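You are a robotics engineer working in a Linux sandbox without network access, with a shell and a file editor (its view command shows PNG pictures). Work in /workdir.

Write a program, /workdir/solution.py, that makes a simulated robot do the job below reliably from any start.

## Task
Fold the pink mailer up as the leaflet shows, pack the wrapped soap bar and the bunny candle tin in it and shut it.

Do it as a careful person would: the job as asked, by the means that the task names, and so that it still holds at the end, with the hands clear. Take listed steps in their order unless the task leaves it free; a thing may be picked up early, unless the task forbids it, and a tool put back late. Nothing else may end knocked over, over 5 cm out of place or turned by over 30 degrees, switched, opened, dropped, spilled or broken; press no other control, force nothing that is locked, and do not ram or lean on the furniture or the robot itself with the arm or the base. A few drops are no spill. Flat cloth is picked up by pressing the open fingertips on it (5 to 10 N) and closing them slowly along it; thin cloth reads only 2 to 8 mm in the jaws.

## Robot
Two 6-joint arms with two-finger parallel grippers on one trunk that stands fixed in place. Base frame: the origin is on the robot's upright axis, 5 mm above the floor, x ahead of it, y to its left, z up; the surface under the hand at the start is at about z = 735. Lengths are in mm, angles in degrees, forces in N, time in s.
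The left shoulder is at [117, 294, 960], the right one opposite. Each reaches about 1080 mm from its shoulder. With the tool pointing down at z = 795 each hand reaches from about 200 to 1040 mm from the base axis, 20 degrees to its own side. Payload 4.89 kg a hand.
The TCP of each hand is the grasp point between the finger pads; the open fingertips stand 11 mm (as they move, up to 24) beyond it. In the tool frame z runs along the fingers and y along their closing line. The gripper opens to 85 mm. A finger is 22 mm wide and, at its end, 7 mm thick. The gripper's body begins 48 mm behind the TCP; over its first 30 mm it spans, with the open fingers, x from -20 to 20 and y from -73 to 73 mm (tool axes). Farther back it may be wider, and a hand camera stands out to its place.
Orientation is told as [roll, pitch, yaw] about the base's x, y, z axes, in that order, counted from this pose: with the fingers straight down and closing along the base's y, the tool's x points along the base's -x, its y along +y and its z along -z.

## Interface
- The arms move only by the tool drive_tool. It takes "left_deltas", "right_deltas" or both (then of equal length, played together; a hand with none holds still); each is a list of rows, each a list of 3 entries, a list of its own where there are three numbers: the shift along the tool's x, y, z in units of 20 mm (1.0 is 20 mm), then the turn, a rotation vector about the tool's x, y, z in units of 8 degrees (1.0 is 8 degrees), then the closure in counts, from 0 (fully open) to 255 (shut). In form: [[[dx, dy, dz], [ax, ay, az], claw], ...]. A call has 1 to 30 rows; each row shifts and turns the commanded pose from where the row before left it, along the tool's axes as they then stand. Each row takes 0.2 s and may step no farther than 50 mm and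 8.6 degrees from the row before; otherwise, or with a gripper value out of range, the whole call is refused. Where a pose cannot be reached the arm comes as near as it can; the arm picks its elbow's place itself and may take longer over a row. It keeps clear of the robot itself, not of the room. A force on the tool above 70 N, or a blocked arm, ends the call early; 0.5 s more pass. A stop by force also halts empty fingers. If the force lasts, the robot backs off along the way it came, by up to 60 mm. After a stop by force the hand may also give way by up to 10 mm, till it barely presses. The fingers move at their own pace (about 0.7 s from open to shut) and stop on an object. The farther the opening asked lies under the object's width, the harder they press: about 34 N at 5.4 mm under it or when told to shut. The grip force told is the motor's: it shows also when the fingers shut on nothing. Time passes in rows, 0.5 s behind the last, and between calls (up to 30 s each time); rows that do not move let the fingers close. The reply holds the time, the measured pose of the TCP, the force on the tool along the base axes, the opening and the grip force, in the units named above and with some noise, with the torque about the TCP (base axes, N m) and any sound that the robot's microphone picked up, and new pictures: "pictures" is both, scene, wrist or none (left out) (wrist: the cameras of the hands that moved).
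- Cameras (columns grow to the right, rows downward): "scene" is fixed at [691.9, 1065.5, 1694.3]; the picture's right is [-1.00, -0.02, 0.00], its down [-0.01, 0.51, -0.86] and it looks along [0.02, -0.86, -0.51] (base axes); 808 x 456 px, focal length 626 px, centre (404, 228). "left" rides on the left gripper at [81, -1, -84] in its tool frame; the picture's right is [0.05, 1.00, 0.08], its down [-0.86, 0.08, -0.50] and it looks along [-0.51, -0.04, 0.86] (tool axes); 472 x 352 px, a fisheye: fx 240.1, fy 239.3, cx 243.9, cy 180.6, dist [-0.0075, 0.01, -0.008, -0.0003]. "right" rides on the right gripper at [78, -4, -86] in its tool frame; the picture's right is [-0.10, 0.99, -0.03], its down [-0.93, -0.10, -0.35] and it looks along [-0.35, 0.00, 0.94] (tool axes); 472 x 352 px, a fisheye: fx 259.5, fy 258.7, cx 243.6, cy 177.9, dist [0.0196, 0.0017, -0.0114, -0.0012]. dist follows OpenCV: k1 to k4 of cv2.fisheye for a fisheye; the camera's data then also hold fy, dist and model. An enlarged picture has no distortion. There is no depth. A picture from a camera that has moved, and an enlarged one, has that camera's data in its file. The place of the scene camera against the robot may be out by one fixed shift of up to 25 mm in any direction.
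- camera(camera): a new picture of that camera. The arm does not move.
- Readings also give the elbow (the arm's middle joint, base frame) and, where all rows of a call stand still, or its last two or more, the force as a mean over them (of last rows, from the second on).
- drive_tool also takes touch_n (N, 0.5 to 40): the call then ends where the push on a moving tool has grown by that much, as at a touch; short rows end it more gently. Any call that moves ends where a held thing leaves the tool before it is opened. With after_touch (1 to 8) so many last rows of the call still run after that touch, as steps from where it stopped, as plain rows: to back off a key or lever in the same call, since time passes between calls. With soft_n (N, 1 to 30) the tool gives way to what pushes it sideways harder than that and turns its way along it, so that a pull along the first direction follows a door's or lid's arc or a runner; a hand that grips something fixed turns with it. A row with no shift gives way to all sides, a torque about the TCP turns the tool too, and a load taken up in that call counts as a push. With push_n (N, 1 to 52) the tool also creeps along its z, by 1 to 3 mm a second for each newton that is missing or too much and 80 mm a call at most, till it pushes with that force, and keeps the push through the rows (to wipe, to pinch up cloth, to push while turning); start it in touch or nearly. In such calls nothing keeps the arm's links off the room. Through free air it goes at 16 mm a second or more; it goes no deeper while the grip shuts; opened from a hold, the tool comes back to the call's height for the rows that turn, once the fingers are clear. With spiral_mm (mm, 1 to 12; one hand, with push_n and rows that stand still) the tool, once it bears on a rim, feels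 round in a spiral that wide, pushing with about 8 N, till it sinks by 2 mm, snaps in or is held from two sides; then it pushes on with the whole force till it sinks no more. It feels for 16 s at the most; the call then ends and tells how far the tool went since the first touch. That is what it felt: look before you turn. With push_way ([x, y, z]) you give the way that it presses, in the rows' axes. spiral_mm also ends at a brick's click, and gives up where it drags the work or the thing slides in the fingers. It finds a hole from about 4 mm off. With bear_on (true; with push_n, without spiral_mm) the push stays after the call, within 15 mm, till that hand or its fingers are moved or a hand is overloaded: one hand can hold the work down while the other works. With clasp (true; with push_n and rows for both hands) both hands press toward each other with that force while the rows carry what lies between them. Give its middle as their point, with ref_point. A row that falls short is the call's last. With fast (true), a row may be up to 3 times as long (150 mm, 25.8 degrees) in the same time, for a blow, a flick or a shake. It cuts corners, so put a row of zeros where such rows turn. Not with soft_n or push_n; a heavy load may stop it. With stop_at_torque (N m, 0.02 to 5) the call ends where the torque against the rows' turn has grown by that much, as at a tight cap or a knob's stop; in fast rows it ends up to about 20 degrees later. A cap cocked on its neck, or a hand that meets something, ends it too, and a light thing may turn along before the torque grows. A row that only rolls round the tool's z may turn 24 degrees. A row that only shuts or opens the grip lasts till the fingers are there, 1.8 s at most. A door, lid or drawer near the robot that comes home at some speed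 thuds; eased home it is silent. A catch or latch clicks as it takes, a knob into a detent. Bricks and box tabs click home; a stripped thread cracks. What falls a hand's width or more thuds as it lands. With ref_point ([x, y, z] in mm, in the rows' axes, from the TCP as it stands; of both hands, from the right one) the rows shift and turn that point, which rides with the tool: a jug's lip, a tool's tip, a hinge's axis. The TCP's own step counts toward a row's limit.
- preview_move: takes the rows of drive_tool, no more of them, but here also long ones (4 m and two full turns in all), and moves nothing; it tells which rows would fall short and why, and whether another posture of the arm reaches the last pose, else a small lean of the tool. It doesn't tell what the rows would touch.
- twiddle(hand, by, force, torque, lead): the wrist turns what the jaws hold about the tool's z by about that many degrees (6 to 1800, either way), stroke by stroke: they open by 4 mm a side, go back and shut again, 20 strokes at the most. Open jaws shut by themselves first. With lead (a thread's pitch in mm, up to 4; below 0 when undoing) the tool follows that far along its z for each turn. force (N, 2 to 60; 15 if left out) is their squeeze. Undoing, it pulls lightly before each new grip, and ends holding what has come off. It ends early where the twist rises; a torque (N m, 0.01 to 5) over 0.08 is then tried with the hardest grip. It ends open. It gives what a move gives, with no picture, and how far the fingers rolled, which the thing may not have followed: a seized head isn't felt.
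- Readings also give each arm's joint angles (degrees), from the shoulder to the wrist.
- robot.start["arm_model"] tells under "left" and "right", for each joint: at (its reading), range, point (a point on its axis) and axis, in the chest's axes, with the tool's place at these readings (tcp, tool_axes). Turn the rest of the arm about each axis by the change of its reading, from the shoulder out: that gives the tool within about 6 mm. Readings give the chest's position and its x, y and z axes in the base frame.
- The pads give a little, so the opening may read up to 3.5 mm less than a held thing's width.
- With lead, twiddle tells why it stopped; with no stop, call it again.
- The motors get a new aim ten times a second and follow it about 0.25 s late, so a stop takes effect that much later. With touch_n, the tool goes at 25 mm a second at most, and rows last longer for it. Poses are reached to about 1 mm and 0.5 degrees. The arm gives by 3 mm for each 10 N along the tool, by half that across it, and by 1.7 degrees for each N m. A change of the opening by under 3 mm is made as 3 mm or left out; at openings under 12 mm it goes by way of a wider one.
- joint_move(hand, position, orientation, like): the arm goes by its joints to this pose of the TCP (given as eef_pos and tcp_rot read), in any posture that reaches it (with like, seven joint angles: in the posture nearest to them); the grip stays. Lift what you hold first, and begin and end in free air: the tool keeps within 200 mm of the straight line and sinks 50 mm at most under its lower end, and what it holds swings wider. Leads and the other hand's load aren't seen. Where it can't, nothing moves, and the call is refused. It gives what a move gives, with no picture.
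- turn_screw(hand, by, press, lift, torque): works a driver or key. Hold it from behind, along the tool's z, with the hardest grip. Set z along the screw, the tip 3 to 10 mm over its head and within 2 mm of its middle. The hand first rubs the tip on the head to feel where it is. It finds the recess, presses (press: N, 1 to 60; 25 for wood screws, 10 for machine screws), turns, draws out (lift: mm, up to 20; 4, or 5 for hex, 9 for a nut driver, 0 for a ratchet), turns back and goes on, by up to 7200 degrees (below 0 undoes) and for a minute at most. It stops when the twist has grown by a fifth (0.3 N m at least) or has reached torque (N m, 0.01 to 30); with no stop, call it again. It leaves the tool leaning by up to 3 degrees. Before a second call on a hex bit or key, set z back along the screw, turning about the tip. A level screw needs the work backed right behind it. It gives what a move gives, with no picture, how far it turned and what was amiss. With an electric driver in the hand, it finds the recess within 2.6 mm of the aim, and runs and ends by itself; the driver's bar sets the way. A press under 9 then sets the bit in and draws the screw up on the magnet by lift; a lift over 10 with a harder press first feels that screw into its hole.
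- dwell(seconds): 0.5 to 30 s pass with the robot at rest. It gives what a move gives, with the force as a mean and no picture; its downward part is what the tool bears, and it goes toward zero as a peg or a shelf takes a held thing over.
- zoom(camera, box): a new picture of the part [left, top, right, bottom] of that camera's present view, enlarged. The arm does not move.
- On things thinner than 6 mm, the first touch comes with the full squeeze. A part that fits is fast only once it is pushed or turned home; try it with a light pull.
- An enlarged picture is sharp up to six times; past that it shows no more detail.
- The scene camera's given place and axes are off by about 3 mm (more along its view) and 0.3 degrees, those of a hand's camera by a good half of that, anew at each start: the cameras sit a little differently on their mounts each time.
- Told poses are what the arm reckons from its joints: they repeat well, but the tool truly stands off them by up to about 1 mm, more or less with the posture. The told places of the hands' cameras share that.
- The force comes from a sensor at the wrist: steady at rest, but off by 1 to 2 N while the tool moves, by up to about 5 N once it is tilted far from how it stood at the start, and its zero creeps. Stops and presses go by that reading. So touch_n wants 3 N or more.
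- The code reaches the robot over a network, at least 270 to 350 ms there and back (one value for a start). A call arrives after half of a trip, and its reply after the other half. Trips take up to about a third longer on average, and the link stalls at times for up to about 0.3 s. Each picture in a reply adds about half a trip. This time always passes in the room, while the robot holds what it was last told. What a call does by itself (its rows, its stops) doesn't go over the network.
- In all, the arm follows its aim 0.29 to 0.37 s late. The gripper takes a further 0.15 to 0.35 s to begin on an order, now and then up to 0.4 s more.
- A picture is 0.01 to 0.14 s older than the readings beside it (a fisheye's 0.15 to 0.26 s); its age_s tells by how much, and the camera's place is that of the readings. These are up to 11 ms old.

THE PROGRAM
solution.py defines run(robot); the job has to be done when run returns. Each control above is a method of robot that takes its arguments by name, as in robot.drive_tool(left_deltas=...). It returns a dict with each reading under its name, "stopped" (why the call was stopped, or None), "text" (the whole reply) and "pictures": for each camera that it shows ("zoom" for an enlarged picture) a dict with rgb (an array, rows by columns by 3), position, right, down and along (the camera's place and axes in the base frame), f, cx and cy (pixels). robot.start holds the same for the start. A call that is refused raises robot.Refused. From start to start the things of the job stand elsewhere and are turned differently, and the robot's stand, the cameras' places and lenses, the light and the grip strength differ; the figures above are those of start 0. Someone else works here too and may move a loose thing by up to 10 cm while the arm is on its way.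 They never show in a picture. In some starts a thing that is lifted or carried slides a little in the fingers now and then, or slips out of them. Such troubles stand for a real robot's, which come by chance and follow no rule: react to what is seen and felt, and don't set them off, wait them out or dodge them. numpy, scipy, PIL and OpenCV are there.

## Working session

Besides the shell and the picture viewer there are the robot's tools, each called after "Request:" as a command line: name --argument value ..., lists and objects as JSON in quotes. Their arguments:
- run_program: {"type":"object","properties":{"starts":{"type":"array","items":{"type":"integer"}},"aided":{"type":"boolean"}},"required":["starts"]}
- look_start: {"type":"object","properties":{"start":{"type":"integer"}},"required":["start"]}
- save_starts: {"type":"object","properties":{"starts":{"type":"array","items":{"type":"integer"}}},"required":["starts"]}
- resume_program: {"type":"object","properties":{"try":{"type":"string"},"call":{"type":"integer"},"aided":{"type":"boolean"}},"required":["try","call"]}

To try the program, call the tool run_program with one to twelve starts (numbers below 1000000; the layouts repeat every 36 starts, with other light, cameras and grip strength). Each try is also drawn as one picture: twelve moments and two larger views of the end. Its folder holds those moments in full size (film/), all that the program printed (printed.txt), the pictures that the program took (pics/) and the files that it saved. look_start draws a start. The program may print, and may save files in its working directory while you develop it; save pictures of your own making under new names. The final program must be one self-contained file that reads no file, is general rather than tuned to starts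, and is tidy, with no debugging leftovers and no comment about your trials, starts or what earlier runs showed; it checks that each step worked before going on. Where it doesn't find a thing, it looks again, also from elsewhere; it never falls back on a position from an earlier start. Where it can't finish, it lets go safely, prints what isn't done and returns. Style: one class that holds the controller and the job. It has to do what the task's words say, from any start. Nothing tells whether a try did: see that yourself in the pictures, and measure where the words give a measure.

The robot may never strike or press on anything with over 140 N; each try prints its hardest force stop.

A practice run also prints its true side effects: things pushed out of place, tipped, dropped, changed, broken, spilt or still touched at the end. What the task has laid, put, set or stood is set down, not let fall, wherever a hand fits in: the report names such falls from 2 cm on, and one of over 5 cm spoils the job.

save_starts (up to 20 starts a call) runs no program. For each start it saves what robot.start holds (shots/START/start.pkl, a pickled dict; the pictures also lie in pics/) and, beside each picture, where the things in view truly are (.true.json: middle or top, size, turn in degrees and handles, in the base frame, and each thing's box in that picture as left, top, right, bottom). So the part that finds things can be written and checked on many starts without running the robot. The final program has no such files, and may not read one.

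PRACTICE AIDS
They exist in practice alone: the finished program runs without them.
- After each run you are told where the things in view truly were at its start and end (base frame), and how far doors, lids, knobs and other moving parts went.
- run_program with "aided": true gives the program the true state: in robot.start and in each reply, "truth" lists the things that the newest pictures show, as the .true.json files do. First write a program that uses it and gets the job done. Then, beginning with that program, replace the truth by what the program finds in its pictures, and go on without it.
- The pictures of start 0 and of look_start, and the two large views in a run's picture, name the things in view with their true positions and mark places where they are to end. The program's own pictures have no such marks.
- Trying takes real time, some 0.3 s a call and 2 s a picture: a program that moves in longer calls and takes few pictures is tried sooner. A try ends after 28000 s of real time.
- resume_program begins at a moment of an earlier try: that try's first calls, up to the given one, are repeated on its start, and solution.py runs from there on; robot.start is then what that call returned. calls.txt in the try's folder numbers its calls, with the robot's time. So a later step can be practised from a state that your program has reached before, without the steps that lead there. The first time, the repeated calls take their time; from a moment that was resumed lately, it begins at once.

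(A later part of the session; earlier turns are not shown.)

Request:
run_program --starts '[1,2,3,5,6,7,9,11]' --aided true

```text
start 1: the program ran to its end; ended at 883 s after 338 calls; force stops 1, the hardest at 70 N; side effects: none; picture: runs/044_start1/film.png
truly, at the start (base frame, mm): pink mailer middle [829.0, 301.0, 743.0], turned 153.0 degrees; wrapped soap bar middle [982.0, -15.0, 751.0], turned 142.0 degrees; pink mailer inside top [827.0, 297.0, 744.0], turned 153.0 degrees; bunny candle tin middle [762.0, 530.0, 750.0], turned -171.0 degrees; striped carousel roof middle [591.0, 614.0, 765.0], turned -115.0 degrees; pink mailer right inner wall middle [656.0, 389.0, 743.0], turned to -0.0 degrees (shut 90.0, open 0.0); flowered carousel column middle [460.0, 779.0, 792.0], turned -110.0 degrees; pink mailer right wall top middle [686.0, 373.0, 743.0], turned to -0.0 degrees (shut 90.0, open 0.0); pink mailer right outer wall middle [718.0, 358.0, 743.0], turned to -0.0 degrees (shut 90.0, open 0.0); pink mailer right front ear middle [766.0, 425.0, 743.0], turned to -0.0 degrees (shut 90.0, open 0.0); carousel ceiling plate middle [685.0, 783.0, 752.0], turned -32.0 degrees; pink mailer right back ear middle [692.0, 279.0, 743.0], turned to 0.0 degrees (shut 90.0, open 0.0)
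truly, at the end (base frame, mm): pink mailer left wall top middle [538.0, 244.0, 806.0], turned to 90.7 degrees (shut 90.0, open 0.0); pink mailer right wall top middle [620.0, 83.0, 806.0], turned to 91.8 degrees (shut 90.0, open 0.0); pink mailer left lid wing middle [544.0, 236.0, 780.0], turned to 93.9 degrees (shut 90.0, open 0.0); pink mailer right lid wing middle [617.0, 92.0, 780.0], turned to 93.2 degrees (shut 90.0, open 0.0); pink mailer left outer wall middle [537.0, 247.0, 774.0], turned to 89.6 degrees (shut 90.0, open 0.0); pink mailer left inner wall middle [540.0, 241.0, 775.0], turned to 88.7 degrees (shut 90.0, open 0.0); pink mailer right outer wall middle [622.0, 80.0, 774.0], turned to 89.6 degrees (shut 90.0, open 0.0); pink mailer right inner wall middle [619.0, 87.0, 775.0], turned to 87.5 degrees (shut 90.0, open 0.0); pink mailer lid middle [580.0, 164.0, 803.0], turned to 91.4 degrees (shut 90.0, open 0.0); pink mailer front wall middle [533.0, 140.0, 774.0], turned to 89.2 degrees (shut 90.0, open 0.0); pink mailer back wall middle [625.0, 187.0, 774.0], turned to 91.2 degrees (shut 90.0, open 0.0); striped carousel roof middle [591.0, 614.0, 765.0], turned -115.0 degrees
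truly, parts that move: pink mailer right inner wall turns from 90 (shut) to 0 (open) degrees: -0 at the start, -0 to 130.6 on the way, 87.5 at the end; pink mailer right wall top turns from 90 (shut) to 0 (open) degrees: -0 at the start, -0.8 to 94.8 on the way, 91.8 at the end; pink mailer right outer wall turns from 90 (shut) to 0 (open) degrees: -0 at the start, -0.1 to 90.5 on the way, 89.6 at the end; pink mailer right front ear turns from 90 (shut) to 0 (open) degrees: -0 at the start, -50.1 to 160.6 on the way, 89.4 at the end; pink mailer right back ear turns from 90 (shut) to 0 (open) degrees: 0 at the start, -46.8 to 156.8 on the way, 89.5 at the end; pink mailer right lid wing turns from 90 (shut) to 0 (open) degrees: 0 at the start, 0 to 163.9 on the way, 93.2 at the end; pink mailer back wall turns from 90 (shut) to 0 (open) degrees: -0 at the start, -0 to 153 on the way, 91.2 at the end; pink mailer lid turns from 90 (shut) to 0 (open) degrees: -0 at the start, -4.3 to 91.5 on the way, 91.4 at the end
Could not roll the left side wall in: a move was stopped (stopped in row 6 (left hand): the force on the tool passed its limit at 70 N (the readings are from after the stop); the commanded pose is now the measured one).
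Could not shut the lid: the fold lid stands at 75 degrees.
The mailer is packed and shut.

start 2: the program ran to its end; ended at 803 s after 297 calls; force stops 1, the hardest at 70 N; side effects: none; picture: runs/044_start2/film.png
truly, at the start (base frame, mm): pink mailer middle [640.0, -140.0, 741.0], turned 109.0 degrees; wrapped soap bar middle [744.0, 88.0, 750.0], turned 68.0 degrees; pink mailer inside top [636.0, -141.0, 742.0], turned 109.0 degrees; bunny candle tin middle [709.0, -437.0, 749.0], turned -135.0 degrees; pink mailer left lid wing middle [518.0, -292.0, 741.0], turned to 0.0 degrees (shut 90.0, open 0.0); pink mailer tuck flap middle [410.0, -218.0, 741.0], turned to -0.0 degrees (shut 90.0, open 0.0); pink mailer left back ear middle [599.0, -273.0, 741.0], turned to 0.0 degrees (shut 90.0, open 0.0); pink mailer right inner wall middle [578.0, 44.0, 741.0], turned to -0.0 degrees (shut 90.0, open 0.0); pink mailer lid middle [484.0, -193.0, 741.0], turned to -0.0 degrees (shut 90.0, open 0.0); pink mailer right wall top middle [589.0, 11.0, 741.0], turned to -0.0 degrees (shut 90.0, open 0.0); pink mailer right outer wall middle [600.0, -22.0, 741.0], turned to -0.0 degrees (shut 90.0, open 0.0); pink mailer right back ear middle [527.0, -60.0, 741.0], turned to 0.0 degrees (shut 90.0, open 0.0); pink mailer right front ear middle [681.0, -7.0, 741.0], turned to -0.0 degrees (shut 90.0, open 0.0); pink mailer back wall middle [561.0, -167.0, 741.0], turned to -0.0 degrees (shut 90.0, open 0.0); pink mailer left wall top middle [691.0, -292.0, 741.0], turned to -0.0 degrees (shut 90.0, open 0.0); pink mailer left inner wall middle [702.0, -324.0, 741.0], turned to -0.0 degrees (shut 90.0, open 0.0)
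truly, at the end (base frame, mm): pink mailer right wall top middle [450.0, -190.0, 804.0], turned to 93.0 degrees (shut 90.0, open 0.0); pink mailer left wall top middle [471.0, -11.0, 804.0], turned to 93.4 degrees (shut 90.0, open 0.0); pink mailer right lid wing middle [452.0, -181.0, 778.0], turned to 93.1 degrees (shut 90.0, open 0.0); pink mailer left lid wing middle [472.0, -20.0, 779.0], turned to 93.3 degrees (shut 90.0, open 0.0); pink mailer right outer wall middle [449.0, -193.0, 773.0], turned to 89.6 degrees (shut 90.0, open 0.0); pink mailer left outer wall middle [472.0, -7.0, 773.0], turned to 89.6 degrees (shut 90.0, open 0.0); pink mailer right inner wall middle [450.0, -186.0, 773.0], turned to 86.4 degrees (shut 90.0, open 0.0); pink mailer left inner wall middle [471.0, -14.0, 773.0], turned to 85.9 degrees (shut 90.0, open 0.0); pink mailer lid middle [461.0, -100.0, 802.0], turned to 91.4 degrees (shut 90.0, open 0.0); pink mailer front wall middle [409.0, -94.0, 772.0], turned to 89.2 degrees (shut 90.0, open 0.0); pink mailer back wall middle [511.0, -106.0, 772.0], turned to 91.2 degrees (shut 90.0, open 0.0); striped carousel roof middle [647.0, 267.0, 765.0], turned -73.0 degrees
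truly, parts that move: pink mailer left lid wing turns from 90 (shut) to 0 (open) degrees: 0 at the start, -0.6 to 164 on the way, 93.3 at the end; pink mailer tuck flap turns from 90 (shut) to 0 (open) degrees: -0 at the start, -0 to 117.7 on the way, 88.2 at the end; pink mailer left back ear turns from 90 (shut) to 0 (open) degrees: 0 at the start, -43.7 to 155.1 on the way, 89.5 at the end; pink mailer right inner wall turns from 90 (shut) to 0 (open) degrees: -0 at the start, -0 to 135.5 on the way, 86.4 at the end; pink mailer lid turns from 90 (shut) to 0 (open) degrees: -0 at the start, -8.9 to 91.5 on the way, 91.4 at the end; pink mailer right wall top turns from 90 (shut) to 0 (open) degrees: -0 at the start, -0.7 to 94.9 on the way, 93 at the end; pink mailer right outer wall turns from 90 (shut) to 0 (open) degrees: -0 at the start, -0 to 90.6 on the way, 89.6 at the end; pink mailer right back ear turns from 90 (shut) to 0 (open) degrees: 0 at the start, -43.7 to 159.1 on the way, 89.4 at the end
Could not roll the right side wall in: a move was stopped (stopped in row 6 (right hand): the force on the tool passed its limit at 70 N (the readings are from after the stop); the commanded pose is now the measured one).
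The mailer is packed and shut.

start 3: the program ran to its end; ended at 728 s after 279 calls; force stops 0; side effects: none; picture: runs/044_start3/film.png
truly, at the start (base frame, mm): pink mailer middle [719.0, -62.0, 740.0], turned -94.0 degrees; wrapped soap bar middle [952.0, -210.0, 749.0], turned 88.0 degrees; pink mailer inside top [723.0, -63.0, 741.0], turned -94.0 degrees; bunny candle tin middle [868.0, 325.0, 747.0], turned -80.0 degrees; pink mailer right inner wall middle [704.0, -256.0, 740.0], turned to -0.0 degrees (shut 90.0, open 0.0); pink mailer right wall top middle [707.0, -222.0, 740.0], turned to -0.0 degrees (shut 90.0, open 0.0); pink mailer right front ear middle [629.0, -168.0, 740.0], turned to -0.0 degrees (shut 90.0, open 0.0); pink mailer right outer wall middle [709.0, -187.0, 740.0], turned to -0.0 degrees (shut 90.0, open 0.0); pink mailer left inner wall middle [733.0, 131.0, 740.0], turned to -0.0 degrees (shut 90.0, open 0.0); pink mailer left front ear middle [646.0, 56.0, 740.0], turned to -0.0 degrees (shut 90.0, open 0.0); pink mailer left wall top middle [731.0, 97.0, 740.0], turned to -0.0 degrees (shut 90.0, open 0.0); pink mailer left outer wall middle [728.0, 62.0, 740.0], turned to -0.0 degrees (shut 90.0, open 0.0); pink mailer right back ear middle [791.0, -181.0, 740.0], turned to 0.0 degrees (shut 90.0, open 0.0); striped carousel roof middle [600.0, 434.0, 762.0], turned -126.0 degrees; pink mailer front wall middle [636.0, -56.0, 740.0], turned to 0.0 degrees (shut 90.0, open 0.0); pink mailer left back ear middle [808.0, 44.0, 740.0], turned to 0.0 degrees (shut 90.0, open 0.0)
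truly, at the end (base frame, mm): pink mailer right wall top middle [512.0, -65.0, 803.0], turned to 84.5 degrees (shut 90.0, open 0.0); pink mailer left wall top middle [519.0, 115.0, 803.0], turned to 92.3 degrees (shut 90.0, open 0.0); pink mailer right lid wing middle [514.0, -56.0, 777.0], turned to 92.0 degrees (shut 90.0, open 0.0); pink mailer left lid wing middle [520.0, 106.0, 778.0], turned to 93.2 degrees (shut 90.0, open 0.0); pink mailer right inner wall middle [512.0, -61.0, 773.0], turned to 94.8 degrees (shut 90.0, open 0.0); pink mailer right outer wall middle [512.0, -68.0, 772.0], turned to 89.6 degrees (shut 90.0, open 0.0); pink mailer left outer wall middle [519.0, 118.0, 772.0], turned to 89.6 degrees (shut 90.0, open 0.0); pink mailer left inner wall middle [519.0, 111.0, 772.0], turned to 87.1 degrees (shut 90.0, open 0.0); pink mailer lid middle [516.0, 25.0, 801.0], turned to 91.4 degrees (shut 90.0, open 0.0); pink mailer front wall middle [463.0, 27.0, 771.0], turned to 89.2 degrees (shut 90.0, open 0.0); pink mailer tuck flap middle [466.0, 27.0, 770.0], turned to 88.1 degrees (shut 90.0, open 0.0); pink mailer back wall middle [566.0, 23.0, 771.0], turned to 91.2 degrees (shut 90.0, open 0.0); striped carousel roof middle [600.0, 434.0, 762.0], turned -126.0 degrees
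truly, parts that move: pink mailer right inner wall turns from 90 (shut) to 0 (open) degrees: -0 at the start, -0 to 132.1 on the way, 94.8 at the end; pink mailer right wall top turns from 90 (shut) to 0 (open) degrees: -0 at the start, -0.7 to 85.8 on the way, 84.5 at the end; pink mailer right front ear turns from 90 (shut) to 0 (open) degrees: -0 at the start, -43.3 to 162.8 on the way, 89.4 at the end; pink mailer right outer wall turns from 90 (shut) to 0 (open) degrees: -0 at the start, -0 to 90.5 on the way, 89.6 at the end; pink mailer left inner wall turns from 90 (shut) to 0 (open) degrees: -0 at the start, -0 to 130.5 on the way, 87.1 at the end; pink mailer left front ear turns from 90 (shut) to 0 (open) degrees: -0 at the start, -43.3 to 159.8 on the way, 89.4 at the end; pink mailer left wall top turns from 90 (shut) to 0 (open) degrees: -0 at the start, -0.8 to 93.3 on the way, 92.3 at the end; pink mailer left outer wall turns from 90 (shut) to 0 (open) degrees: -0 at the start, -0.1 to 90.5 on the way, 89.6 at the end
The mailer is packed and shut.

start 5: the program ran to its end; ended at 899 s after 331 calls; force stops 0; side effects: none; picture: runs/044_start5/film.png
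truly, at the start (base frame, mm): pink mailer middle [613.0, -254.0, 746.0], turned -18.0 degrees; wrapped soap bar middle [658.0, 157.0, 756.0], turned 62.0 degrees; pink mailer inside top [614.0, -250.0, 748.0], turned -18.0 degrees; bunny candle tin middle [596.0, -501.0, 753.0], turned -140.0 degrees; pink mailer tuck flap middle [688.0, -24.0, 746.0], turned to -0.0 degrees (shut 90.0, open 0.0); pink mailer left lid wing middle [564.0, -65.0, 746.0], turned to 0.0 degrees (shut 90.0, open 0.0); striped carousel roof middle [634.0, 297.0, 768.0], turned -76.0 degrees; pink mailer lid middle [664.0, -98.0, 746.0], turned to -0.0 degrees (shut 90.0, open 0.0); pink mailer left front ear middle [480.0, -297.0, 746.0], turned to -0.0 degrees (shut 90.0, open 0.0); pink mailer left back ear middle [531.0, -142.0, 746.0], turned to 0.0 degrees (shut 90.0, open 0.0); pink mailer front wall middle [587.0, -333.0, 746.0], turned to 0.0 degrees (shut 90.0, open 0.0); pink mailer left wall top middle [461.0, -204.0, 746.0], turned to -0.0 degrees (shut 90.0, open 0.0); pink mailer left outer wall middle [494.0, -215.0, 746.0], turned to -0.0 degrees (shut 90.0, open 0.0); pink mailer left inner wall middle [429.0, -194.0, 746.0], turned to -0.0 degrees (shut 90.0, open 0.0); pink mailer right lid wing middle [764.0, -131.0, 746.0], turned to 0.0 degrees (shut 90.0, open 0.0); pink mailer back wall middle [639.0, -175.0, 746.0], turned to -0.0 degrees (shut 90.0, open 0.0)
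truly, at the end (base frame, mm): pink mailer left wall top middle [531.0, -47.0, 809.0], turned to 90.7 degrees (shut 90.0, open 0.0); pink mailer right wall top middle [500.0, -225.0, 809.0], turned to 92.7 degrees (shut 90.0, open 0.0); pink mailer left lid wing middle [531.0, -57.0, 784.0], turned to 94.5 degrees (shut 90.0, open 0.0); pink mailer right lid wing middle [503.0, -215.0, 784.0], turned to 94.6 degrees (shut 90.0, open 0.0); pink mailer left outer wall middle [531.0, -44.0, 778.0], turned to 89.6 degrees (shut 90.0, open 0.0); pink mailer left inner wall middle [530.0, -51.0, 779.0], turned to 88.6 degrees (shut 90.0, open 0.0); pink mailer right outer wall middle [500.0, -228.0, 778.0], turned to 89.6 degrees (shut 90.0, open 0.0); pink mailer right inner wall middle [501.0, -221.0, 778.0], turned to 86.6 degrees (shut 90.0, open 0.0); pink mailer lid middle [516.0, -136.0, 807.0], turned to 91.4 degrees (shut 90.0, open 0.0); pink mailer front wall middle [464.0, -127.0, 778.0], turned to 89.2 degrees (shut 90.0, open 0.0); pink mailer back wall middle [566.0, -144.0, 778.0], turned to 91.2 degrees (shut 90.0, open 0.0); striped carousel roof middle [634.0, 297.0, 768.0], turned -76.0 degrees
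truly, parts that move: pink mailer tuck flap turns from 90 (shut) to 0 (open) degrees: -0 at the start, -0 to 116.6 on the way, 88.2 at the end; pink mailer left lid wing turns from 90 (shut) to 0 (open) degrees: 0 at the start, 0 to 166.1 on the way, 94.5 at the end; pink mailer lid turns from 90 (shut) to 0 (open) degrees: -0 at the start, -2.7 to 91.5 on the way, 91.4 at the end; pink mailer left front ear turns from 90 (shut) to 0 (open) degrees: -0 at the start, -28.3 to 160.3 on the way, 89.4 at the end; pink mailer left back ear turns from 90 (shut) to 0 (open) degrees: 0 at the start, -26.2 to 155.5 on the way, 89.5 at the end; pink mailer front wall turns from 90 (shut) to 0 (open) degrees: 0 at the start, 0 to 149.4 on the way, 89.2 at the end; pink mailer left wall top turns from 90 (shut) to 0 (open) degrees: -0 at the start, -0.7 to 90.8 on the way, 90.7 at the end; pink mailer left outer wall turns from 90 (shut) to 0 (open) degrees: -0 at the start, -0.2 to 90.5 on the way, 89.6 at the end
Could not pack the soap: the soap is not in the jaws.
Could not pack the soap: the soap is not in the jaws.
Could not shut the lid: the fold lid stands at 77 degrees.
The mailer is packed and shut.

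start 6: the program ran to its end; ended at 805 s after 317 calls; force stops 2, the hardest at 70 N; side effects: none; picture: runs/044_start6/film.png
truly, at the start (base frame, mm): pink mailer middle [611.0, -351.0, 736.0], turned -37.0 degrees; wrapped soap bar middle [779.0, 8.0, 745.0], turned 62.0 degrees; pink mailer inside top [613.0, -347.0, 737.0], turned -37.0 degrees; bunny candle tin middle [527.0, -532.0, 744.0], turned -59.0 degrees; pink mailer left lid wing middle [626.0, -156.0, 736.0], turned to 0.0 degrees (shut 90.0, open 0.0); pink mailer left back ear middle [570.0, -218.0, 736.0], turned to 0.0 degrees (shut 90.0, open 0.0); pink mailer left front ear middle [472.0, -348.0, 736.0], turned to -0.0 degrees (shut 90.0, open 0.0); pink mailer tuck flap middle [757.0, -157.0, 736.0], turned to -0.0 degrees (shut 90.0, open 0.0); pink mailer left inner wall middle [456.0, -234.0, 736.0], turned to -0.0 degrees (shut 90.0, open 0.0); pink mailer lid middle [710.0, -219.0, 736.0], turned to -0.0 degrees (shut 90.0, open 0.0); pink mailer left wall top middle [484.0, -254.0, 736.0], turned to -0.0 degrees (shut 90.0, open 0.0); pink mailer front wall middle [561.0, -417.0, 736.0], turned to 0.0 degrees (shut 90.0, open 0.0); pink mailer left outer wall middle [511.0, -275.0, 736.0], turned to -0.0 degrees (shut 90.0, open 0.0); striped carousel roof middle [679.0, 293.0, 760.0], turned -154.0 degrees; pink mailer back wall middle [661.0, -284.0, 736.0], turned to -0.0 degrees (shut 90.0, open 0.0); flowered carousel column middle [584.0, 392.0, 793.0], turned -54.0 degrees
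truly, at the end (base frame, mm): pink mailer left wall top middle [490.0, -37.0, 799.0], turned to 82.2 degrees (shut 90.0, open 0.0); pink mailer right wall top middle [455.0, -215.0, 799.0], turned to 91.2 degrees (shut 90.0, open 0.0); pink mailer right lid wing middle [458.0, -205.0, 773.0], turned to 94.5 degrees (shut 90.0, open 0.0); pink mailer left lid wing middle [489.0, -47.0, 773.0], turned to 93.5 degrees (shut 90.0, open 0.0); pink mailer right outer wall middle [454.0, -218.0, 767.0], turned to 89.6 degrees (shut 90.0, open 0.0); pink mailer left inner wall middle [489.0, -41.0, 769.0], turned to 97.0 degrees (shut 90.0, open 0.0); pink mailer left outer wall middle [490.0, -34.0, 767.0], turned to 89.6 degrees (shut 90.0, open 0.0); pink mailer right inner wall middle [456.0, -211.0, 768.0], turned to 88.1 degrees (shut 90.0, open 0.0); pink mailer lid middle [473.0, -126.0, 796.0], turned to 91.4 degrees (shut 90.0, open 0.0); pink mailer front wall middle [421.0, -116.0, 767.0], turned to 89.2 degrees (shut 90.0, open 0.0); pink mailer back wall middle [522.0, -136.0, 767.0], turned to 91.2 degrees (shut 90.0, open 0.0); striped carousel roof middle [679.0, 293.0, 760.0], turned -154.0 degrees
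truly, parts that move: pink mailer left lid wing turns from 90 (shut) to 0 (open) degrees: 0 at the start, 0 to 164.8 on the way, 93.5 at the end; pink mailer left back ear turns from 90 (shut) to 0 (open) degrees: 0 at the start, -36.2 to 155.5 on the way, 89.5 at the end; pink mailer left front ear turns from 90 (shut) to 0 (open) degrees: -0 at the start, -43.9 to 159.1 on the way, 89.4 at the end; pink mailer tuck flap turns from 90 (shut) to 0 (open) degrees: -0 at the start, -0 to 115.8 on the way, 88.1 at the end; pink mailer left inner wall turns from 90 (shut) to 0 (open) degrees: -0 at the start, -0 to 130.5 on the way, 97 at the end; pink mailer lid turns from 90 (shut) to 0 (open) degrees: -0 at the start, -2.6 to 91.5 on the way, 91.4 at the end; pink mailer left wall top turns from 90 (shut) to 0 (open) degrees: -0 at the start, -0.8 to 82.5 on the way, 82.2 at the end; pink mailer front wall turns from 90 (shut) to 0 (open) degrees: 0 at the start, 0 to 152.6 on the way, 89.2 at the end
Could not roll the right side wall in: a move was stopped (stopped in row 6 (right hand): the force on the tool passed its limit at 70 N (the readings are from after the stop); the commanded pose is now the measured one).
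Could not roll the right side wall in: a move was stopped (stopped in row 6 (right hand): the force on the tool passed its limit at 70 N (the readings are from after the stop); the commanded pose is now the measured one).
The mailer is packed and shut.

start 7: the program ran to its end; ended at 729 s after 271 calls; force stops 0; side effects: none; picture: runs/044_start7/film.png
truly, at the start (base frame, mm): pink mailer middle [807.0, -132.0, 735.0], turned -179.0 degrees; wrapped soap bar middle [817.0, -552.0, 744.0], turned 111.0 degrees; pink mailer inside top [807.0, -136.0, 737.0], turned -179.0 degrees; bunny candle tin middle [796.0, 68.0, 742.0], turned 131.0 degrees; pink mailer right lid wing middle [705.0, -297.0, 735.0], turned to 0.0 degrees (shut 90.0, open 0.0); pink mailer tuck flap middle [811.0, -374.0, 735.0], turned to -0.0 degrees (shut 90.0, open 0.0); pink mailer right back ear middle [696.0, -215.0, 735.0], turned to 0.0 degrees (shut 90.0, open 0.0); pink mailer lid middle [810.0, -296.0, 735.0], turned to -0.0 degrees (shut 90.0, open 0.0); flowered carousel column middle [714.0, 340.0, 786.0], turned -86.0 degrees; striped carousel roof middle [756.0, 221.0, 759.0], turned -120.0 degrees; pink mailer right front ear middle [694.0, -52.0, 735.0], turned to -0.0 degrees (shut 90.0, open 0.0); pink mailer back wall middle [809.0, -215.0, 735.0], turned to -0.0 degrees (shut 90.0, open 0.0); pink mailer right inner wall middle [614.0, -134.0, 735.0], turned to -0.0 degrees (shut 90.0, open 0.0); pink mailer right wall top middle [648.0, -134.0, 735.0], turned to -0.0 degrees (shut 90.0, open 0.0); pink mailer right outer wall middle [682.0, -133.0, 735.0], turned to -0.0 degrees (shut 90.0, open 0.0); pink mailer left lid wing middle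 [915.0, -294.0, 735.0], turned to 0.0 degrees (shut 90.0, open 0.0)
truly, at the end (base frame, mm): pink mailer left wall top middle [561.0, -93.0, 798.0], turned to 92.6 degrees (shut 90.0, open 0.0); pink mailer right wall top middle [558.0, -273.0, 798.0], turned to 92.2 degrees (shut 90.0, open 0.0); pink mailer left lid wing middle [562.0, -102.0, 773.0], turned to 92.5 degrees (shut 90.0, open 0.0); pink mailer right lid wing middle [559.0, -263.0, 773.0], turned to 93.6 degrees (shut 90.0, open 0.0); pink mailer left outer wall middle [561.0, -89.0, 767.0], turned to 89.6 degrees (shut 90.0, open 0.0); pink mailer right outer wall middle [558.0, -276.0, 767.0], turned to 89.6 degrees (shut 90.0, open 0.0); pink mailer left inner wall middle [561.0, -96.0, 768.0], turned to 86.7 degrees (shut 90.0, open 0.0); pink mailer right inner wall middle [558.0, -269.0, 768.0], turned to 87.2 degrees (shut 90.0, open 0.0); pink mailer lid middle [560.0, -183.0, 796.0], turned to 91.4 degrees (shut 90.0, open 0.0); pink mailer front wall middle [508.0, -182.0, 767.0], turned to 89.2 degrees (shut 90.0, open 0.0); pink mailer back wall middle [610.0, -184.0, 767.0], turned to 91.2 degrees (shut 90.0, open 0.0); striped carousel roof middle [756.0, 221.0, 759.0], turned -120.0 degrees
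truly, parts that move: pink mailer right lid wing turns from 90 (shut) to 0 (open) degrees: 0 at the start, 0 to 163.2 on the way, 93.6 at the end; pink mailer tuck flap turns from 90 (shut) to 0 (open) degrees: -0 at the start, -0 to 119 on the way, 88.2 at the end; pink mailer right back ear turns from 90 (shut) to 0 (open) degrees: 0 at the start, -51.7 to 157 on the way, 89.5 at the end; pink mailer lid turns from 90 (shut) to 0 (open) degrees: -0 at the start, -4.8 to 91.5 on the way, 91.4 at the end; pink mailer right front ear turns from 90 (shut) to 0 (open) degrees: -0 at the start, -49.7 to 158.8 on the way, 89.4 at the end; pink mailer back wall turns from 90 (shut) to 0 (open) degrees: -0 at the start, -0 to 154.4 on the way, 91.2 at the end; pink mailer right inner wall turns from 90 (shut) to 0 (open) degrees: -0 at the start, -0 to 130.7 on the way, 87.2 at the end; pink mailer right wall top turns from 90 (shut) to 0 (open) degrees: -0 at the start, -0.7 to 94.9 on the way, 92.2 at the end
The mailer is packed and shut.

start 9: the program ran to its end; ended at 770 s after 280 calls; force stops 0; side effects: none; picture: runs/044_start9/film.png
truly, at the start (base frame, mm): pink mailer middle [738.0, -14.0, 741.0], turned -67.0 degrees; wrapped soap bar middle [981.0, -129.0, 750.0], turned 159.0 degrees; pink mailer inside top [742.0, -12.0, 743.0], turned -67.0 degrees; bunny candle tin middle [646.0, 287.0, 749.0], turned -103.0 degrees; pink mailer left inner wall middle [663.0, 165.0, 741.0], turned to -0.0 degrees (shut 90.0, open 0.0); pink mailer left wall top middle [676.0, 134.0, 741.0], turned to -0.0 degrees (shut 90.0, open 0.0); pink mailer left outer wall middle [690.0, 102.0, 741.0], turned to -0.0 degrees (shut 90.0,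 open 0.0); pink mailer left back ear middle [770.0, 122.0, 741.0], turned to 0.0 degrees (shut 90.0, open 0.0); pink mailer right front ear middle [707.0, -149.0, 741.0], turned to -0.0 degrees (shut 90.0, open 0.0); pink mailer left lid wing middle [849.0, 147.0, 741.0], turned to 0.0 degrees (shut 90.0, open 0.0); pink mailer left front ear middle [619.0, 58.0, 741.0], turned to -0.0 degrees (shut 90.0, open 0.0); pink mailer front wall middle [662.0, -46.0, 741.0], turned to 0.0 degrees (shut 90.0, open 0.0); striped carousel roof middle [631.0, 469.0, 763.0], turned -71.0 degrees; pink mailer right outer wall middle [787.0, -129.0, 741.0], turned to -0.0 degrees (shut 90.0, open 0.0); pink mailer right wall top middle [800.0, -161.0, 741.0], turned to -0.0 degrees (shut 90.0, open 0.0); pink mailer right inner wall middle [813.0, -192.0, 741.0], turned to -0.0 degrees (shut 90.0, open 0.0)
truly, at the end (base frame, mm): pink mailer right wall top middle [520.0, -21.0, 804.0], turned to 92.4 degrees (shut 90.0, open 0.0); pink mailer left wall top middle [513.0, 159.0, 804.0], turned to 93.4 degrees (shut 90.0, open 0.0); pink mailer right lid wing middle [521.0, -11.0, 779.0], turned to 93.0 degrees (shut 90.0, open 0.0); pink mailer left lid wing middle [515.0, 150.0, 779.0], turned to 93.0 degrees (shut 90.0, open 0.0); pink mailer right outer wall middle [520.0, -24.0, 773.0], turned to 89.6 degrees (shut 90.0, open 0.0); pink mailer left outer wall middle [513.0, 163.0, 773.0], turned to 89.6 degrees (shut 90.0, open 0.0); pink mailer right inner wall middle [520.0, -17.0, 773.0], turned to 87.0 degrees (shut 90.0, open 0.0); pink mailer left inner wall middle [514.0, 156.0, 773.0], turned to 85.9 degrees (shut 90.0, open 0.0); pink mailer lid middle [517.0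, 69.0, 802.0], turned to 91.4 degrees (shut 90.0, open 0.0); pink mailer front wall middle [465.0, 67.0, 773.0], turned to 89.2 degrees (shut 90.0, open 0.0); pink mailer tuck flap middle [468.0, 68.0, 772.0], turned to 88.1 degrees (shut 90.0, open 0.0); pink mailer back wall middle [567.0, 71.0, 773.0], turned to 91.2 degrees (shut 90.0, open 0.0); striped carousel roof middle [631.0, 469.0, 763.0], turned -71.0 degrees; flowered carousel column middle [543.0, 578.0, 791.0], turned -125.0 degrees
truly, parts that move: pink mailer left inner wall turns from 90 (shut) to 0 (open) degrees: -0 at the start, -0 to 131.1 on the way, 85.9 at the end; pink mailer left wall top turns from 90 (shut) to 0 (open) degrees: -0 at the start, -0.8 to 94.6 on the way, 93.4 at the end; pink mailer left outer wall turns from 90 (shut) to 0 (open) degrees: -0 at the start, -0.1 to 90.5 on the way, 89.6 at the end; pink mailer left back ear turns from 90 (shut) to 0 (open) degrees: 0 at the start, -44.1 to 156.9 on the way, 89.5 at the end; pink mailer right front ear turns from 90 (shut) to 0 (open) degrees: -0 at the start, -48.6 to 163.3 on the way, 89.4 at the end; pink mailer left lid wing turns from 90 (shut) to 0 (open) degrees: 0 at the start, 0 to 163.4 on the way, 93 at the end; pink mailer left front ear turns from 90 (shut) to 0 (open) degrees: -0 at the start, -48.6 to 158.8 on the way, 89.4 at the end; pink mailer front wall turns from 90 (shut) to 0 (open) degrees: 0 at the start, 0 to 153.7 on the way, 89.2 at the end
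The mailer is packed and shut.

start 11: the program ran to its end; ended at 784 s after 301 calls; force stops 0; side effects: none; picture: runs/044_start11/film.png
truly, at the start (base frame, mm): pink mailer middle [705.0, -100.0, 738.0], turned 100.0 degrees; wrapped soap bar middle [952.0, -275.0, 747.0], turned 2.0 degrees; pink mailer inside top [701.0, -100.0, 740.0], turned 100.0 degrees; bunny candle tin middle [913.0, -36.0, 746.0], turned 113.0 degrees; pink mailer right inner wall middle [671.0, 91.0, 738.0], turned to -0.0 degrees (shut 90.0, open 0.0); pink mailer left lid wing middle [562.0, -232.0, 738.0], turned to 0.0 degrees (shut 90.0, open 0.0); pink mailer right wall top middle [677.0, 58.0, 738.0], turned to -0.0 degrees (shut 90.0, open 0.0); pink mailer right outer wall middle [683.0, 23.0, 738.0], turned to -0.0 degrees (shut 90.0, open 0.0); pink mailer left back ear middle [645.0, -225.0, 738.0], turned to 0.0 degrees (shut 90.0, open 0.0); pink mailer right front ear middle [766.0, 26.0, 738.0], turned to -0.0 degrees (shut 90.0, open 0.0); pink mailer right back ear middle [605.0, -3.0, 738.0], turned to 0.0 degrees (shut 90.0, open 0.0); pink mailer tuck flap middle [467.0, -142.0, 738.0], turned to -0.0 degrees (shut 90.0, open 0.0); pink mailer lid middle [543.0, -128.0, 738.0], turned to -0.0 degrees (shut 90.0, open 0.0); striped carousel roof middle [664.0, 407.0, 762.0], turned -63.0 degrees; pink mailer left inner wall middle [739.0, -290.0, 738.0], turned to -0.0 degrees (shut 90.0, open 0.0); pink mailer left wall top middle [733.0, -257.0, 738.0], turned to -0.0 degrees (shut 90.0, open 0.0)
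truly, at the end (base frame, mm): pink mailer left wall top middle [542.0, 56.0, 801.0], turned to 90.7 degrees (shut 90.0, open 0.0); pink mailer right wall top middle [526.0, -124.0, 801.0], turned to 90.8 degrees (shut 90.0, open 0.0); pink mailer left lid wing middle [543.0, 46.0, 776.0], turned to 93.1 degrees (shut 90.0, open 0.0); pink mailer right lid wing middle [529.0, -114.0, 776.0], turned to 94.0 degrees (shut 90.0, open 0.0); pink mailer left outer wall middle [542.0, 59.0, 770.0], turned to 89.6 degrees (shut 90.0, open 0.0); pink mailer left inner wall middle [542.0, 52.0, 770.0], turned to 88.6 degrees (shut 90.0, open 0.0); pink mailer right outer wall middle [526.0, -127.0, 770.0], turned to 89.6 degrees (shut 90.0, open 0.0); pink mailer right inner wall middle [527.0, -120.0, 770.0], turned to 88.6 degrees (shut 90.0, open 0.0); pink mailer lid middle [535.0, -34.0, 799.0], turned to 91.4 degrees (shut 90.0, open 0.0); pink mailer front wall middle [483.0, -29.0, 769.0], turned to 89.2 degrees (shut 90.0, open 0.0); pink mailer back wall middle [585.0, -38.0, 770.0], turned to 91.2 degrees (shut 90.0, open 0.0); striped carousel roof middle [664.0, 407.0, 762.0], turned -63.0 degrees
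truly, parts that move: pink mailer right inner wall turns from 90 (shut) to 0 (open) degrees: -0 at the start, -0 to 131.4 on the way, 88.6 at the end; pink mailer left lid wing turns from 90 (shut) to 0 (open) degrees: 0 at the start, 0 to 163.8 on the way, 93.1 at the end; pink mailer right wall top turns from 90 (shut) to 0 (open) degrees: -0 at the start, -0.7 to 94.8 on the way, 90.8 at the end; pink mailer right outer wall turns from 90 (shut) to 0 (open) degrees: -0 at the start, -0 to 90.5 on the way, 89.6 at the end; pink mailer left back ear turns from 90 (shut) to 0 (open) degrees: 0 at the start, -52.4 to 156.9 on the way, 89.5 at the end; pink mailer right front ear turns from 90 (shut) to 0 (open) degrees: -0 at the start, -34 to 159.7 on the way, 89.4 at the end; pink mailer right back ear turns from 90 (shut) to 0 (open) degrees: 0 at the start, -52.4 to 157.5 on the way, 89.5 at the end; pink mailer tuck flap turns from 90 (shut) to 0 (open) degrees: -0 at the start, -0 to 127.3 on the way, 88.2 at the end
Could not shut the lid: the fold lid stands at 83 degrees.
The mailer is packed and shut.
```

```bash
cd /workdir && for s in 1 2 3 5 6 7 9 11; do echo "## $s"; grep -E 'press_side|click|^== [89]|limit' runs/044_start$s/log.txt | grep -v FAIL | sed 's/  */ /g; s/\[ /[/g; s/#[0-9]* press_side:[0-9]* //; s/P@[^t]*t[0-9]//; s/^== \([89]\).*\(#[0-9]\).*/\n\1\2/; s/ ! [0-9]* heard://; s/stopped.*/STOP/; s/[rl]iw=/i/; s/[rl]wt=/t/; s/e\[[-0-9]* [-0-9]* \([-0-9]*\)\]/e\1/; s/F\[\([-0-9]*\) [-0-9]* /F[\1 /' | tr '\n' '|' | sed 's/ *|/|/g; s/||/\n/g'; echo; done
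```

```text
## 1
|8#0|r e1 F[5 0] o11 i123 t54|r e15 F[7 28] o10 i111 t68|l e19 F[1 44] o0 i119 t60|r e-4 F[3 -6] o10|r e-4 F[6 -1] o9|r e-4 F[0 -2] o10 t58|r e19 F[8 35] o10 i109 t70|r e18 F[7 38] o10|r e19 F[1 3] o10 i114 t65|r e-4 F[4 -7] o10 i118 t61|r e-4 F[5 -2] o9|r e-5 F[0 -1] o10| click|r e15 F[7 31] o10 i84 t95|r e13 F[8 28] o10
9#0| ! 174 STOP
9#1|l e0 F[2 1] o10 i122 t56| click|l e13 F[-1 33] o10 i92 t88|l e15 F[-1 37] o10 i89 t92|
## 2
|8#0| ! 131 STOP
8#1|r e1 F[-1 6] o11 i123 t53|r e15 F[2 44] o10 i108 t71| click STOP|l e20 F[-4 46] o0 i91 t90|r e-2 F[4 -6] o10 i94 t86|r e15 F[3 40] o10 i86 t95
9#0|l e1 F[1 1] o10 i120 t59|r e3 F[1 9] o10 t60| click|l e14 F[-3 32] o10 i89 t92|l e16 F[-6 38] o10 i86 t95|
## 3
|8#0|r e1 F[4 1] o9 i121 t58| click|r e14 F[10 34] o10 i100 t80|r e16 F[10 38] o10 i95 t86
9#0|r e3 F[4 7] o9 i121 t57|l e1 F[-2 6] o10 t59|r e3 F[2 12] o9 i119 t60| click|l e13 F[-1 34] o10 i90 t91|l e15 F[1 38] o10 i87 t93|
## 5
|8#0|r e0 F[-2 1] o10 i121 t58| click|r e12 F[-2 34] o10 i86 t95|r e14 F[-1 38] o10
9#0|l e1 F[0 6] o9 i120 t60|r e3 F[3 8] o9 i117 t63| click|l e14 F[-5 31] o10 i93 t87|l e16 F[-5 33] o10 i90 t90|
## 6
|8#0| ! 132 STOP
8#1| ! 151 STOP
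8#2|r e1 F[5 1] o9 i121 t58| click|r e14 F[6 38] o10 i93 t87|r e16 F[6 42] o10 i89 t92
9#0|r e3 F[1 6] o9|l e0 F[3 1] o9 t59| click|l e18 F[-1 40] o10 i100 t80 riw=88|l e19 F[-1 42] o10 i98 t82|
## 7
|8#0|r e1 F[3 2] o10 i122 t56|r e13 F[4 38] o10 i110 t71|r e-2 F[3 0] o9 i118 t62|r e-1 F[4 1] o9|r e0 F[4 1] o10 i120 t59| click STOP|l e21 F[-4 41] o0 i86 t95|r e15 F[5 44] o10|r e13 F[5 39] o10
9#0|l e-1 F[-1 1] o10 i121 t58| click|l e13 F[-5 30] o10 i89 t92|l e14 F[-5 33] o10 i87 t94|
## 9
|8#0|r e1 F[0 3] o9 i121 t58|r e16 F[7 39] o9 i111 t69|r e-4 F[-1 -7] o9 i113 t66|r e-4 F[0 -7] o9|r e-5 F[-1 0] o10 i119 t61| click|r e16 F[4 39] o9 i86 t95|r e14 F[4 36] o9
9#0|l e0 F[1 0] o10 i121 t58| click|l e13 F[2 32] o10 i89 t91|l e14 F[-1 37] o10 i86 t95|
## 11
|8#0|r e1 F[-1 6] o11 i122 t56| click STOP|l e21 F[-3 47] o0  i91 t90|r e13 F[1 36] o10 i87 t93|r e15 F[0 39] o10 i86 t95
9#0|l e1 F[2 -2] o10 i122 t57| click STOP|r e3 F[1 13] o10 i92 t88|l e13 F[-3 28] o10|l e15 F[-2 32] o10 i89 t92|
```

```bash
cd /workdir && for s in 1 5 11; do ./L $s 15 'shut:|FAIL|fit' | sed -n '1,/FAIL/p' | cut -c1-150 | sed 's/shut:[0-9]*//'; done; for s in 1 2 3 5 6 7 9 11; do echo $s $(sed -n '1,/^== 13/p' runs/044_start$s/log.txt | grep -o 'W@[^t]*t[0-9]*' | tail -1) $(sed -n '1,/^== 13/p' runs/044_start$s/log.txt | grep -o 'B@[^t]*t[0-9]*' | tail -1) $(grep -c stow_soap runs/044_start$s/log.txt) $(grep contents runs/044_start$s/log.txt | tail -2); done
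```

```text
## /workdir/runs/044_start1
 fit#293 n1 q0.96 ld:-2 | P@[-0.3 -1.5 1.6] y0.4 t0 bw=89 fw=91 llw=94 lwt=91 rbe=90 rfe=90 riw=88 rlw=93 row=90 rwt=92 tf=36
#296  l e[0 -2 2] F[-1 -1 4] o51 bw=91 l=28 tf=107 
#297  l e[1 -2 1] F[2 0 4] o51 l=34 tf=108 
#298  l e[1 -2 1] F[0 -2 3] o51 l=46 tf=112 
#299  l e[1 -2 1] F[1 -2 3] o51 l=54 tf=115 
#300  l e[1 -2 1] F[1 -3 3] o51 l=60 tf=117 
#301  l e[1 -1 2] F[2 -1 3] o52 l=63 tf=118 
#302  l e[-1 2 2] F[-3 7 4] o51 B@[33.6 -1.5 11.6] y-167.6 t0 P@[-1.8 -6.5 1.6] y2.4 t0 tf=116 W@[-36.9 -1. 12.6] y-87.6 t0 
#303  l e[-1 4 2] F[-5 11 5] o52 B@[32. -6.3 11.6] y-163.6 t0 P@[-2.8 -12.5 1.6] y6.4 t0 l=66 tf=114 W@[-37.9 -10.2 12.6] y-84.6 t0 
#304  l e[-1 7 6] F[-5 17 9] o53 B@[31.4 -11.3 11.6] y-159.6 t0 P@[-3.1 -19.8 1.6] y10.4 t0 l=71 tf=112 W@[-38.8 -19.4 12.6] y-80.6 t0 
#305  l e[-1 7 16] F[-9 9 32] o55 l=79 tf=107 
 fit#312 n2 q0.81 ld:75 | P@[-1.2 -1.2 1.6] y0.6 t0 lbe=90 liw=89 llw=94 low=90 lwt=91 l=72 rbe=90 rfe=90 riw=88 rlw=93 row=90 rwt=92
FAIL 15 RuntimeError('the fold lid stands at 75 degrees')
## /workdir/runs/044_start5
 fit#283 n1 q0.88 ld:-2 | P@[0.2 -0.1 1.5] y0.2 t0 bw=89 fw=90 lbe=90 lfe=90 liw=88 llw=95 low=90 lwt=91 rlw=95 rwt=93 tf=35
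#286  r e[0 -1 1] F[0 0 5] o51 bw=91 l=28 tf=107 
#287  r e[0 -1 1] F[0 0 4] o50 l=34 
#288  r e[-1 0 1] F[1 -2 4] o51 l=45 tf=112 
#289  r e[0 -1 1] F[1 -3 3] o51 l=54 tf=114 
#290  r e[0 -1 1] F[0 -4 4] o51 l=60 
#291  r e[0 0 4] F[3 -3 8] o51 l=63 tf=117 
#293  l e[2 2 15] F[2 -5 34] o0 B@[-35.5 1.2 11.5] y-50.8 t0 P@[1.4 -4.3 1.5] y-1.8 t0 tf=112 W@[39.5 1.2 14.5] y89.2 t0 
#294  r e[1 2 2] F[5 5 6] o51 tf=110 
#295  r e[1 4 2] F[4 10 4] o52 B@[-34.6 -2.8 11.5] y-54.8 t0 P@[2.3 -10.3 1.5] y-4.8 t0 l=68 tf=107 W@[39.4 -6.8 14.5] y86.2 t0 
#296  r e[1 6 5] F[4 14 10] o52 B@[-33.7 -7.8 11.5] y-58.8 t0 P@[2.2 -18.3 1.5] y-9.8 t0 l=74 W@[40.2 -17.8 14.5] y81.2 t0 
#297  r e[1 6 15] F[4 5 32] o54 l=82 tf=103 
 fit#305 n2 q0.86 ld:77 | P@[0.2 -0.1 1.5] y-0.6 t0 lbe=90 lfe=89 liw=89 llw=94 low=90 lwt=91 l=75 rbe=90 riw=87 rlw=95 row=90 rwt=93
FAIL 15 RuntimeError('the fold lid stands at 77 degrees')
## /workdir/runs/044_start11
 fit#255 n1 q0.94 ld:-0 | P@[-2.1 -2.5 1.4] y-0.1 t0 bw=89 fw=90 lbe=89 lfe=89 liw=89 llw=93 low=90 lwt=91 rlw=94 rwt=91 tf=36
#258  r e[0 0 2] F[0 -1 3] o51 bw=91 l=28 tf=109 
#259  r e[0 -1 1] F[1 -1 3] o51 l=34 
#260  r e[0 -1 1] F[0 -2 4] o51 l=46 tf=114 
#261  r e[0 -1 1] F[2 -3 3] o51 l=54 tf=117 
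#262  r e[0 -1 1] F[2 -2 3] o51 l=60 
#263  r e[0 2 3] F[1 -1 4] o46 l=62 tf=127 
#264  r e[1 3 2] F[4 8 3] o52 B@[34.1 -5.4 12.4] y-156.4 t0 P@[-0.2 -7.1 1.4] y-3.4 t0 tf=117 W@[-38.1 -3.6 13.4] y86.6 t0 
#265  r e[2 5 2] F[6 10 3] o53 B@[35.4 -12.5 12.4] y-159.4 t0 P@[1.3 -12.3 1.4] y-6.4 t0 l=66 tf=114 W@[-36.4 -6.8 14.4] y83.6 t0 
#266  r e[2 7 6] F[5 13 9] o54 B@[35.5 -22.6 12.4] y-163.4 t0 P@[1.6 -19.4 1.4] y-10.4 t0 l=72 tf=110 W@[-35.7 -10.8 13.4] y79.6 t0 
#267  r e[1 6 12] F[6 8 25] o56 l=86 tf=97 
 fit#275 n2 q0.95 ld:83 | P@[-1. -0.5 1.4] y-0.5 t0 lbe=90 lfe=89 liw=89 llw=93 low=90 lwt=91 l=83 rbe=90 riw=89 rlw=94 row=90 rwt=91
FAIL 15 RuntimeError('the fold lid stands at 83 degrees')
1 W@[-35.4 4. 12.6] y-90.5 t0 B@[35.4 1. 11.6] y-170.4 t0 0 #257 contents:995 r e[0 0 0] F[0 0 0] o0 l e[ 0 -1 0] F[1 0 0] o85 contents 4472 [-58. -26.] [56. 44.]
2 W@[-39.5 3. 14.6] y-90.8 t0 B@[34.6 3.1 13.6] y-44.8 t0 0 #241 contents:995 r e[0 0 0] F[ 1 -1 0] o85 l e[0 0 0] F[0 1 1] o0 contents 6432 [-64. -42.] [58. 44.]
3 W@[-36.2 2.1 13.4] y-90.3 t0 B@[34.6 3.7 11.4] y11.8 t0 0 #225 contents:995 r e[ 0 -1 0] F[-1 0 -1] o0 l e[-1 0 -1] F[1 1 0] o85 contents 5332 [-58. -42.] [56. 42.]
5 W@[38.1 5.7 14.5] y91.5 t0 B@[-36. 2.4 11.5] y-48.5 t0 3 #247 contents:995 r e[0 0 1] F[1 0 0] o85 l e[0 0 0] F[ 0 -1 0] o0 contents 6256 [-62. -38.] [62. 44.]
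6 W@[39.5 4.1 13.9] y-89.6 t0 B@[-32.7 5.4 12.9] y60.4 t0 3 #261 contents:995 r e[-1 1 0] F[1 1 0] o85 l e[0 0 0] F[0 0 0] o0 contents 6516 [-60. -42.] [62. 42.]
7 W@[-38.1 4.6 12.4] y-90.1 t0 B@[35. 2.9 10.4] y-169.0 t0 0 #217 contents:995 r e[ 0 -1 1] F[ 0 -1 0] o0 l e[-1 -1 0] F[0 0 1] o85 contents 5516 [-56. -42.] [56. 44.]
9 W@[-37.8 2.2 12.9] y-90.9 t0 B@[35.3 2.8 11.9] y16.1 t0 0 #226 contents:995 r e[ 0 -1 1] F[0 0 0] o0 l e[-1 -1 -1] F[ 0 -1 0] o85 contents 5444 [-62. -42.] [56. 42.]
11 W@[-39.8 0. 13.4] y89.5 t0 B@[32.7 1.1 12.4] y-153.5 t0 0 #219 contents:995 r e[ 0 2 -1] F[0 0 0] o85 l e[0 0 1] F[0 0 0] o0 contents 6724 [-64. -44.] [58. 42.]
```

```bash
cd /workdir && for s in 1 2 6; do grep -B6 -A1 'passed its limit a$\|passed its limit $' runs/044_start$s/log.txt | sed 's/  */ /g; s/\[ /[/g' | cut -c1-130; done; grep -h 'raise_side:12[0-9]* .*o20' runs/044_start*/log.txt | sed 's/  */ /g; s/\[ /[/g' | cut -c1-100
```

```text
== 9 roll the left side wall in #0 call 169 t462 cpu20 [607. 172.8 741.4 -71.7]
#170 roll_side:1242 r e[0 -1 -1] F[-1 0 0] o26 
#171 roll_side:1243 r e[0 -1 3] F[-1 0 7] o9 
 scan ld -1.1506075469331898
 fit#172 n1 q1.00 ld:-1 | P@[-0.4 -1.6 1.6] y-0.5 t0 bw=89 fw=91 lbe=89 rbe=89 rfe=90 riw=86 row=90 rwt=94 tf=36
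#173 raise_side:1214 l e[0 0 -2] F[1 1 0] o0 
 ! 174 stopped in row 6 (left hand): the force on the tool passed its limit a
#174 lift_flap:1064 l e[0 0 0] F[0 0 1] o0 
#125 square_walls:1205 r e[1 1 -1] F[1 -1 1] o0 
#126 square_walls:1206 r e[1 1 -1] F[0 0 1] o0 fw=92 
#127 square_walls:1207 r e[1 2 -1] F[0 -1 1] o0 
#128 square_walls:1209 r e[2 1 -1] F[0 -1 0] o0 bw=88 
#129 square_walls:1210 r e[1 2 -1] F[0 -1 1] o0 
#130 raise_side:1214 r e[2 2 0] F[0 0 0] o0 
 ! 131 stopped in row 6 (right hand): the force on the tool passed its limit 
#131 lift_flap:1064 r e[0 0 0] F[-1 -1 3] o0 
#126 square_walls:1205 r e[1 0 0] F[1 0 0] o0 
#127 square_walls:1206 r e[1 0 -1] F[1 1 0] o0 fw=91 
#128 square_walls:1207 r e[0 0 0] F[1 0 -1] o0 
#129 square_walls:1209 r e[1 -1 0] F[0 0 -1] o0 bw=89 
#130 square_walls:1210 r e[2 0 0] F[1 -1 0] o0 
#131 raise_side:1214 r e[2 0 0] F[0 1 0] o0 
 ! 132 stopped in row 6 (right hand): the force on the tool passed its limit 
#132 lift_flap:1064 r e[0 0 0] F[0 1 1] o0 
--
#145 square_walls:1205 r e[0 -2 0] F[1 0 -1] o0 
#146 square_walls:1206 r e[0 -1 0] F[1 1 -1] o0 
#147 square_walls:1207 r e[0 0 0] F[1 0 -1] o0 
#148 square_walls:1209 r e[1 -1 0] F[0 0 0] o0 
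#149 square_walls:1210 r e[1 -1 0] F[0 0 0] o0 
#150 raise_side:1214 r e[0 -1 0] F[0 1 0] o0 
 ! 151 stopped in row 6 (right hand): the force on the tool passed its limit 
#151 lift_flap:1064 r e[0 0 0] F[1 -5 25] o0 
#198 raise_side:1220 l e[1 -1 1] F[3 -2 2] o20 P@[-0.5 -0.2 1.6] y-0.7 t0 
#152 raise_side:1220 r e[0 -2 1] F[-3 -1 4] o20 riw=132 rwt=32 
#180 raise_side:1220 l e[0 0 1] F[0 1 5] o20 
#140 raise_side:1220 r e[1 0 1] F[0 -1 5] o20 riw=129 rwt=37 
#164 raise_side:1220 l e[0 0 1] F[2 -3 4] o20 P@[0.2 2.3 1.5] y0.0 t0 liw=130 lwt=34 riw=87 rwt=94 
#207 raise_side:1220 l e[0 0 1] F[3 0 1] o20 
#145 raise_side:1220 r e[-1 0 0] F[-2 0 0] o20 
#154 raise_side:1220 r e[-1 -1 2] F[-2 1 4] o20 
#184 raise_side:1220 l e[1 -1 1] F[0 -3 6] o20 liw=131 lwt=33 
```

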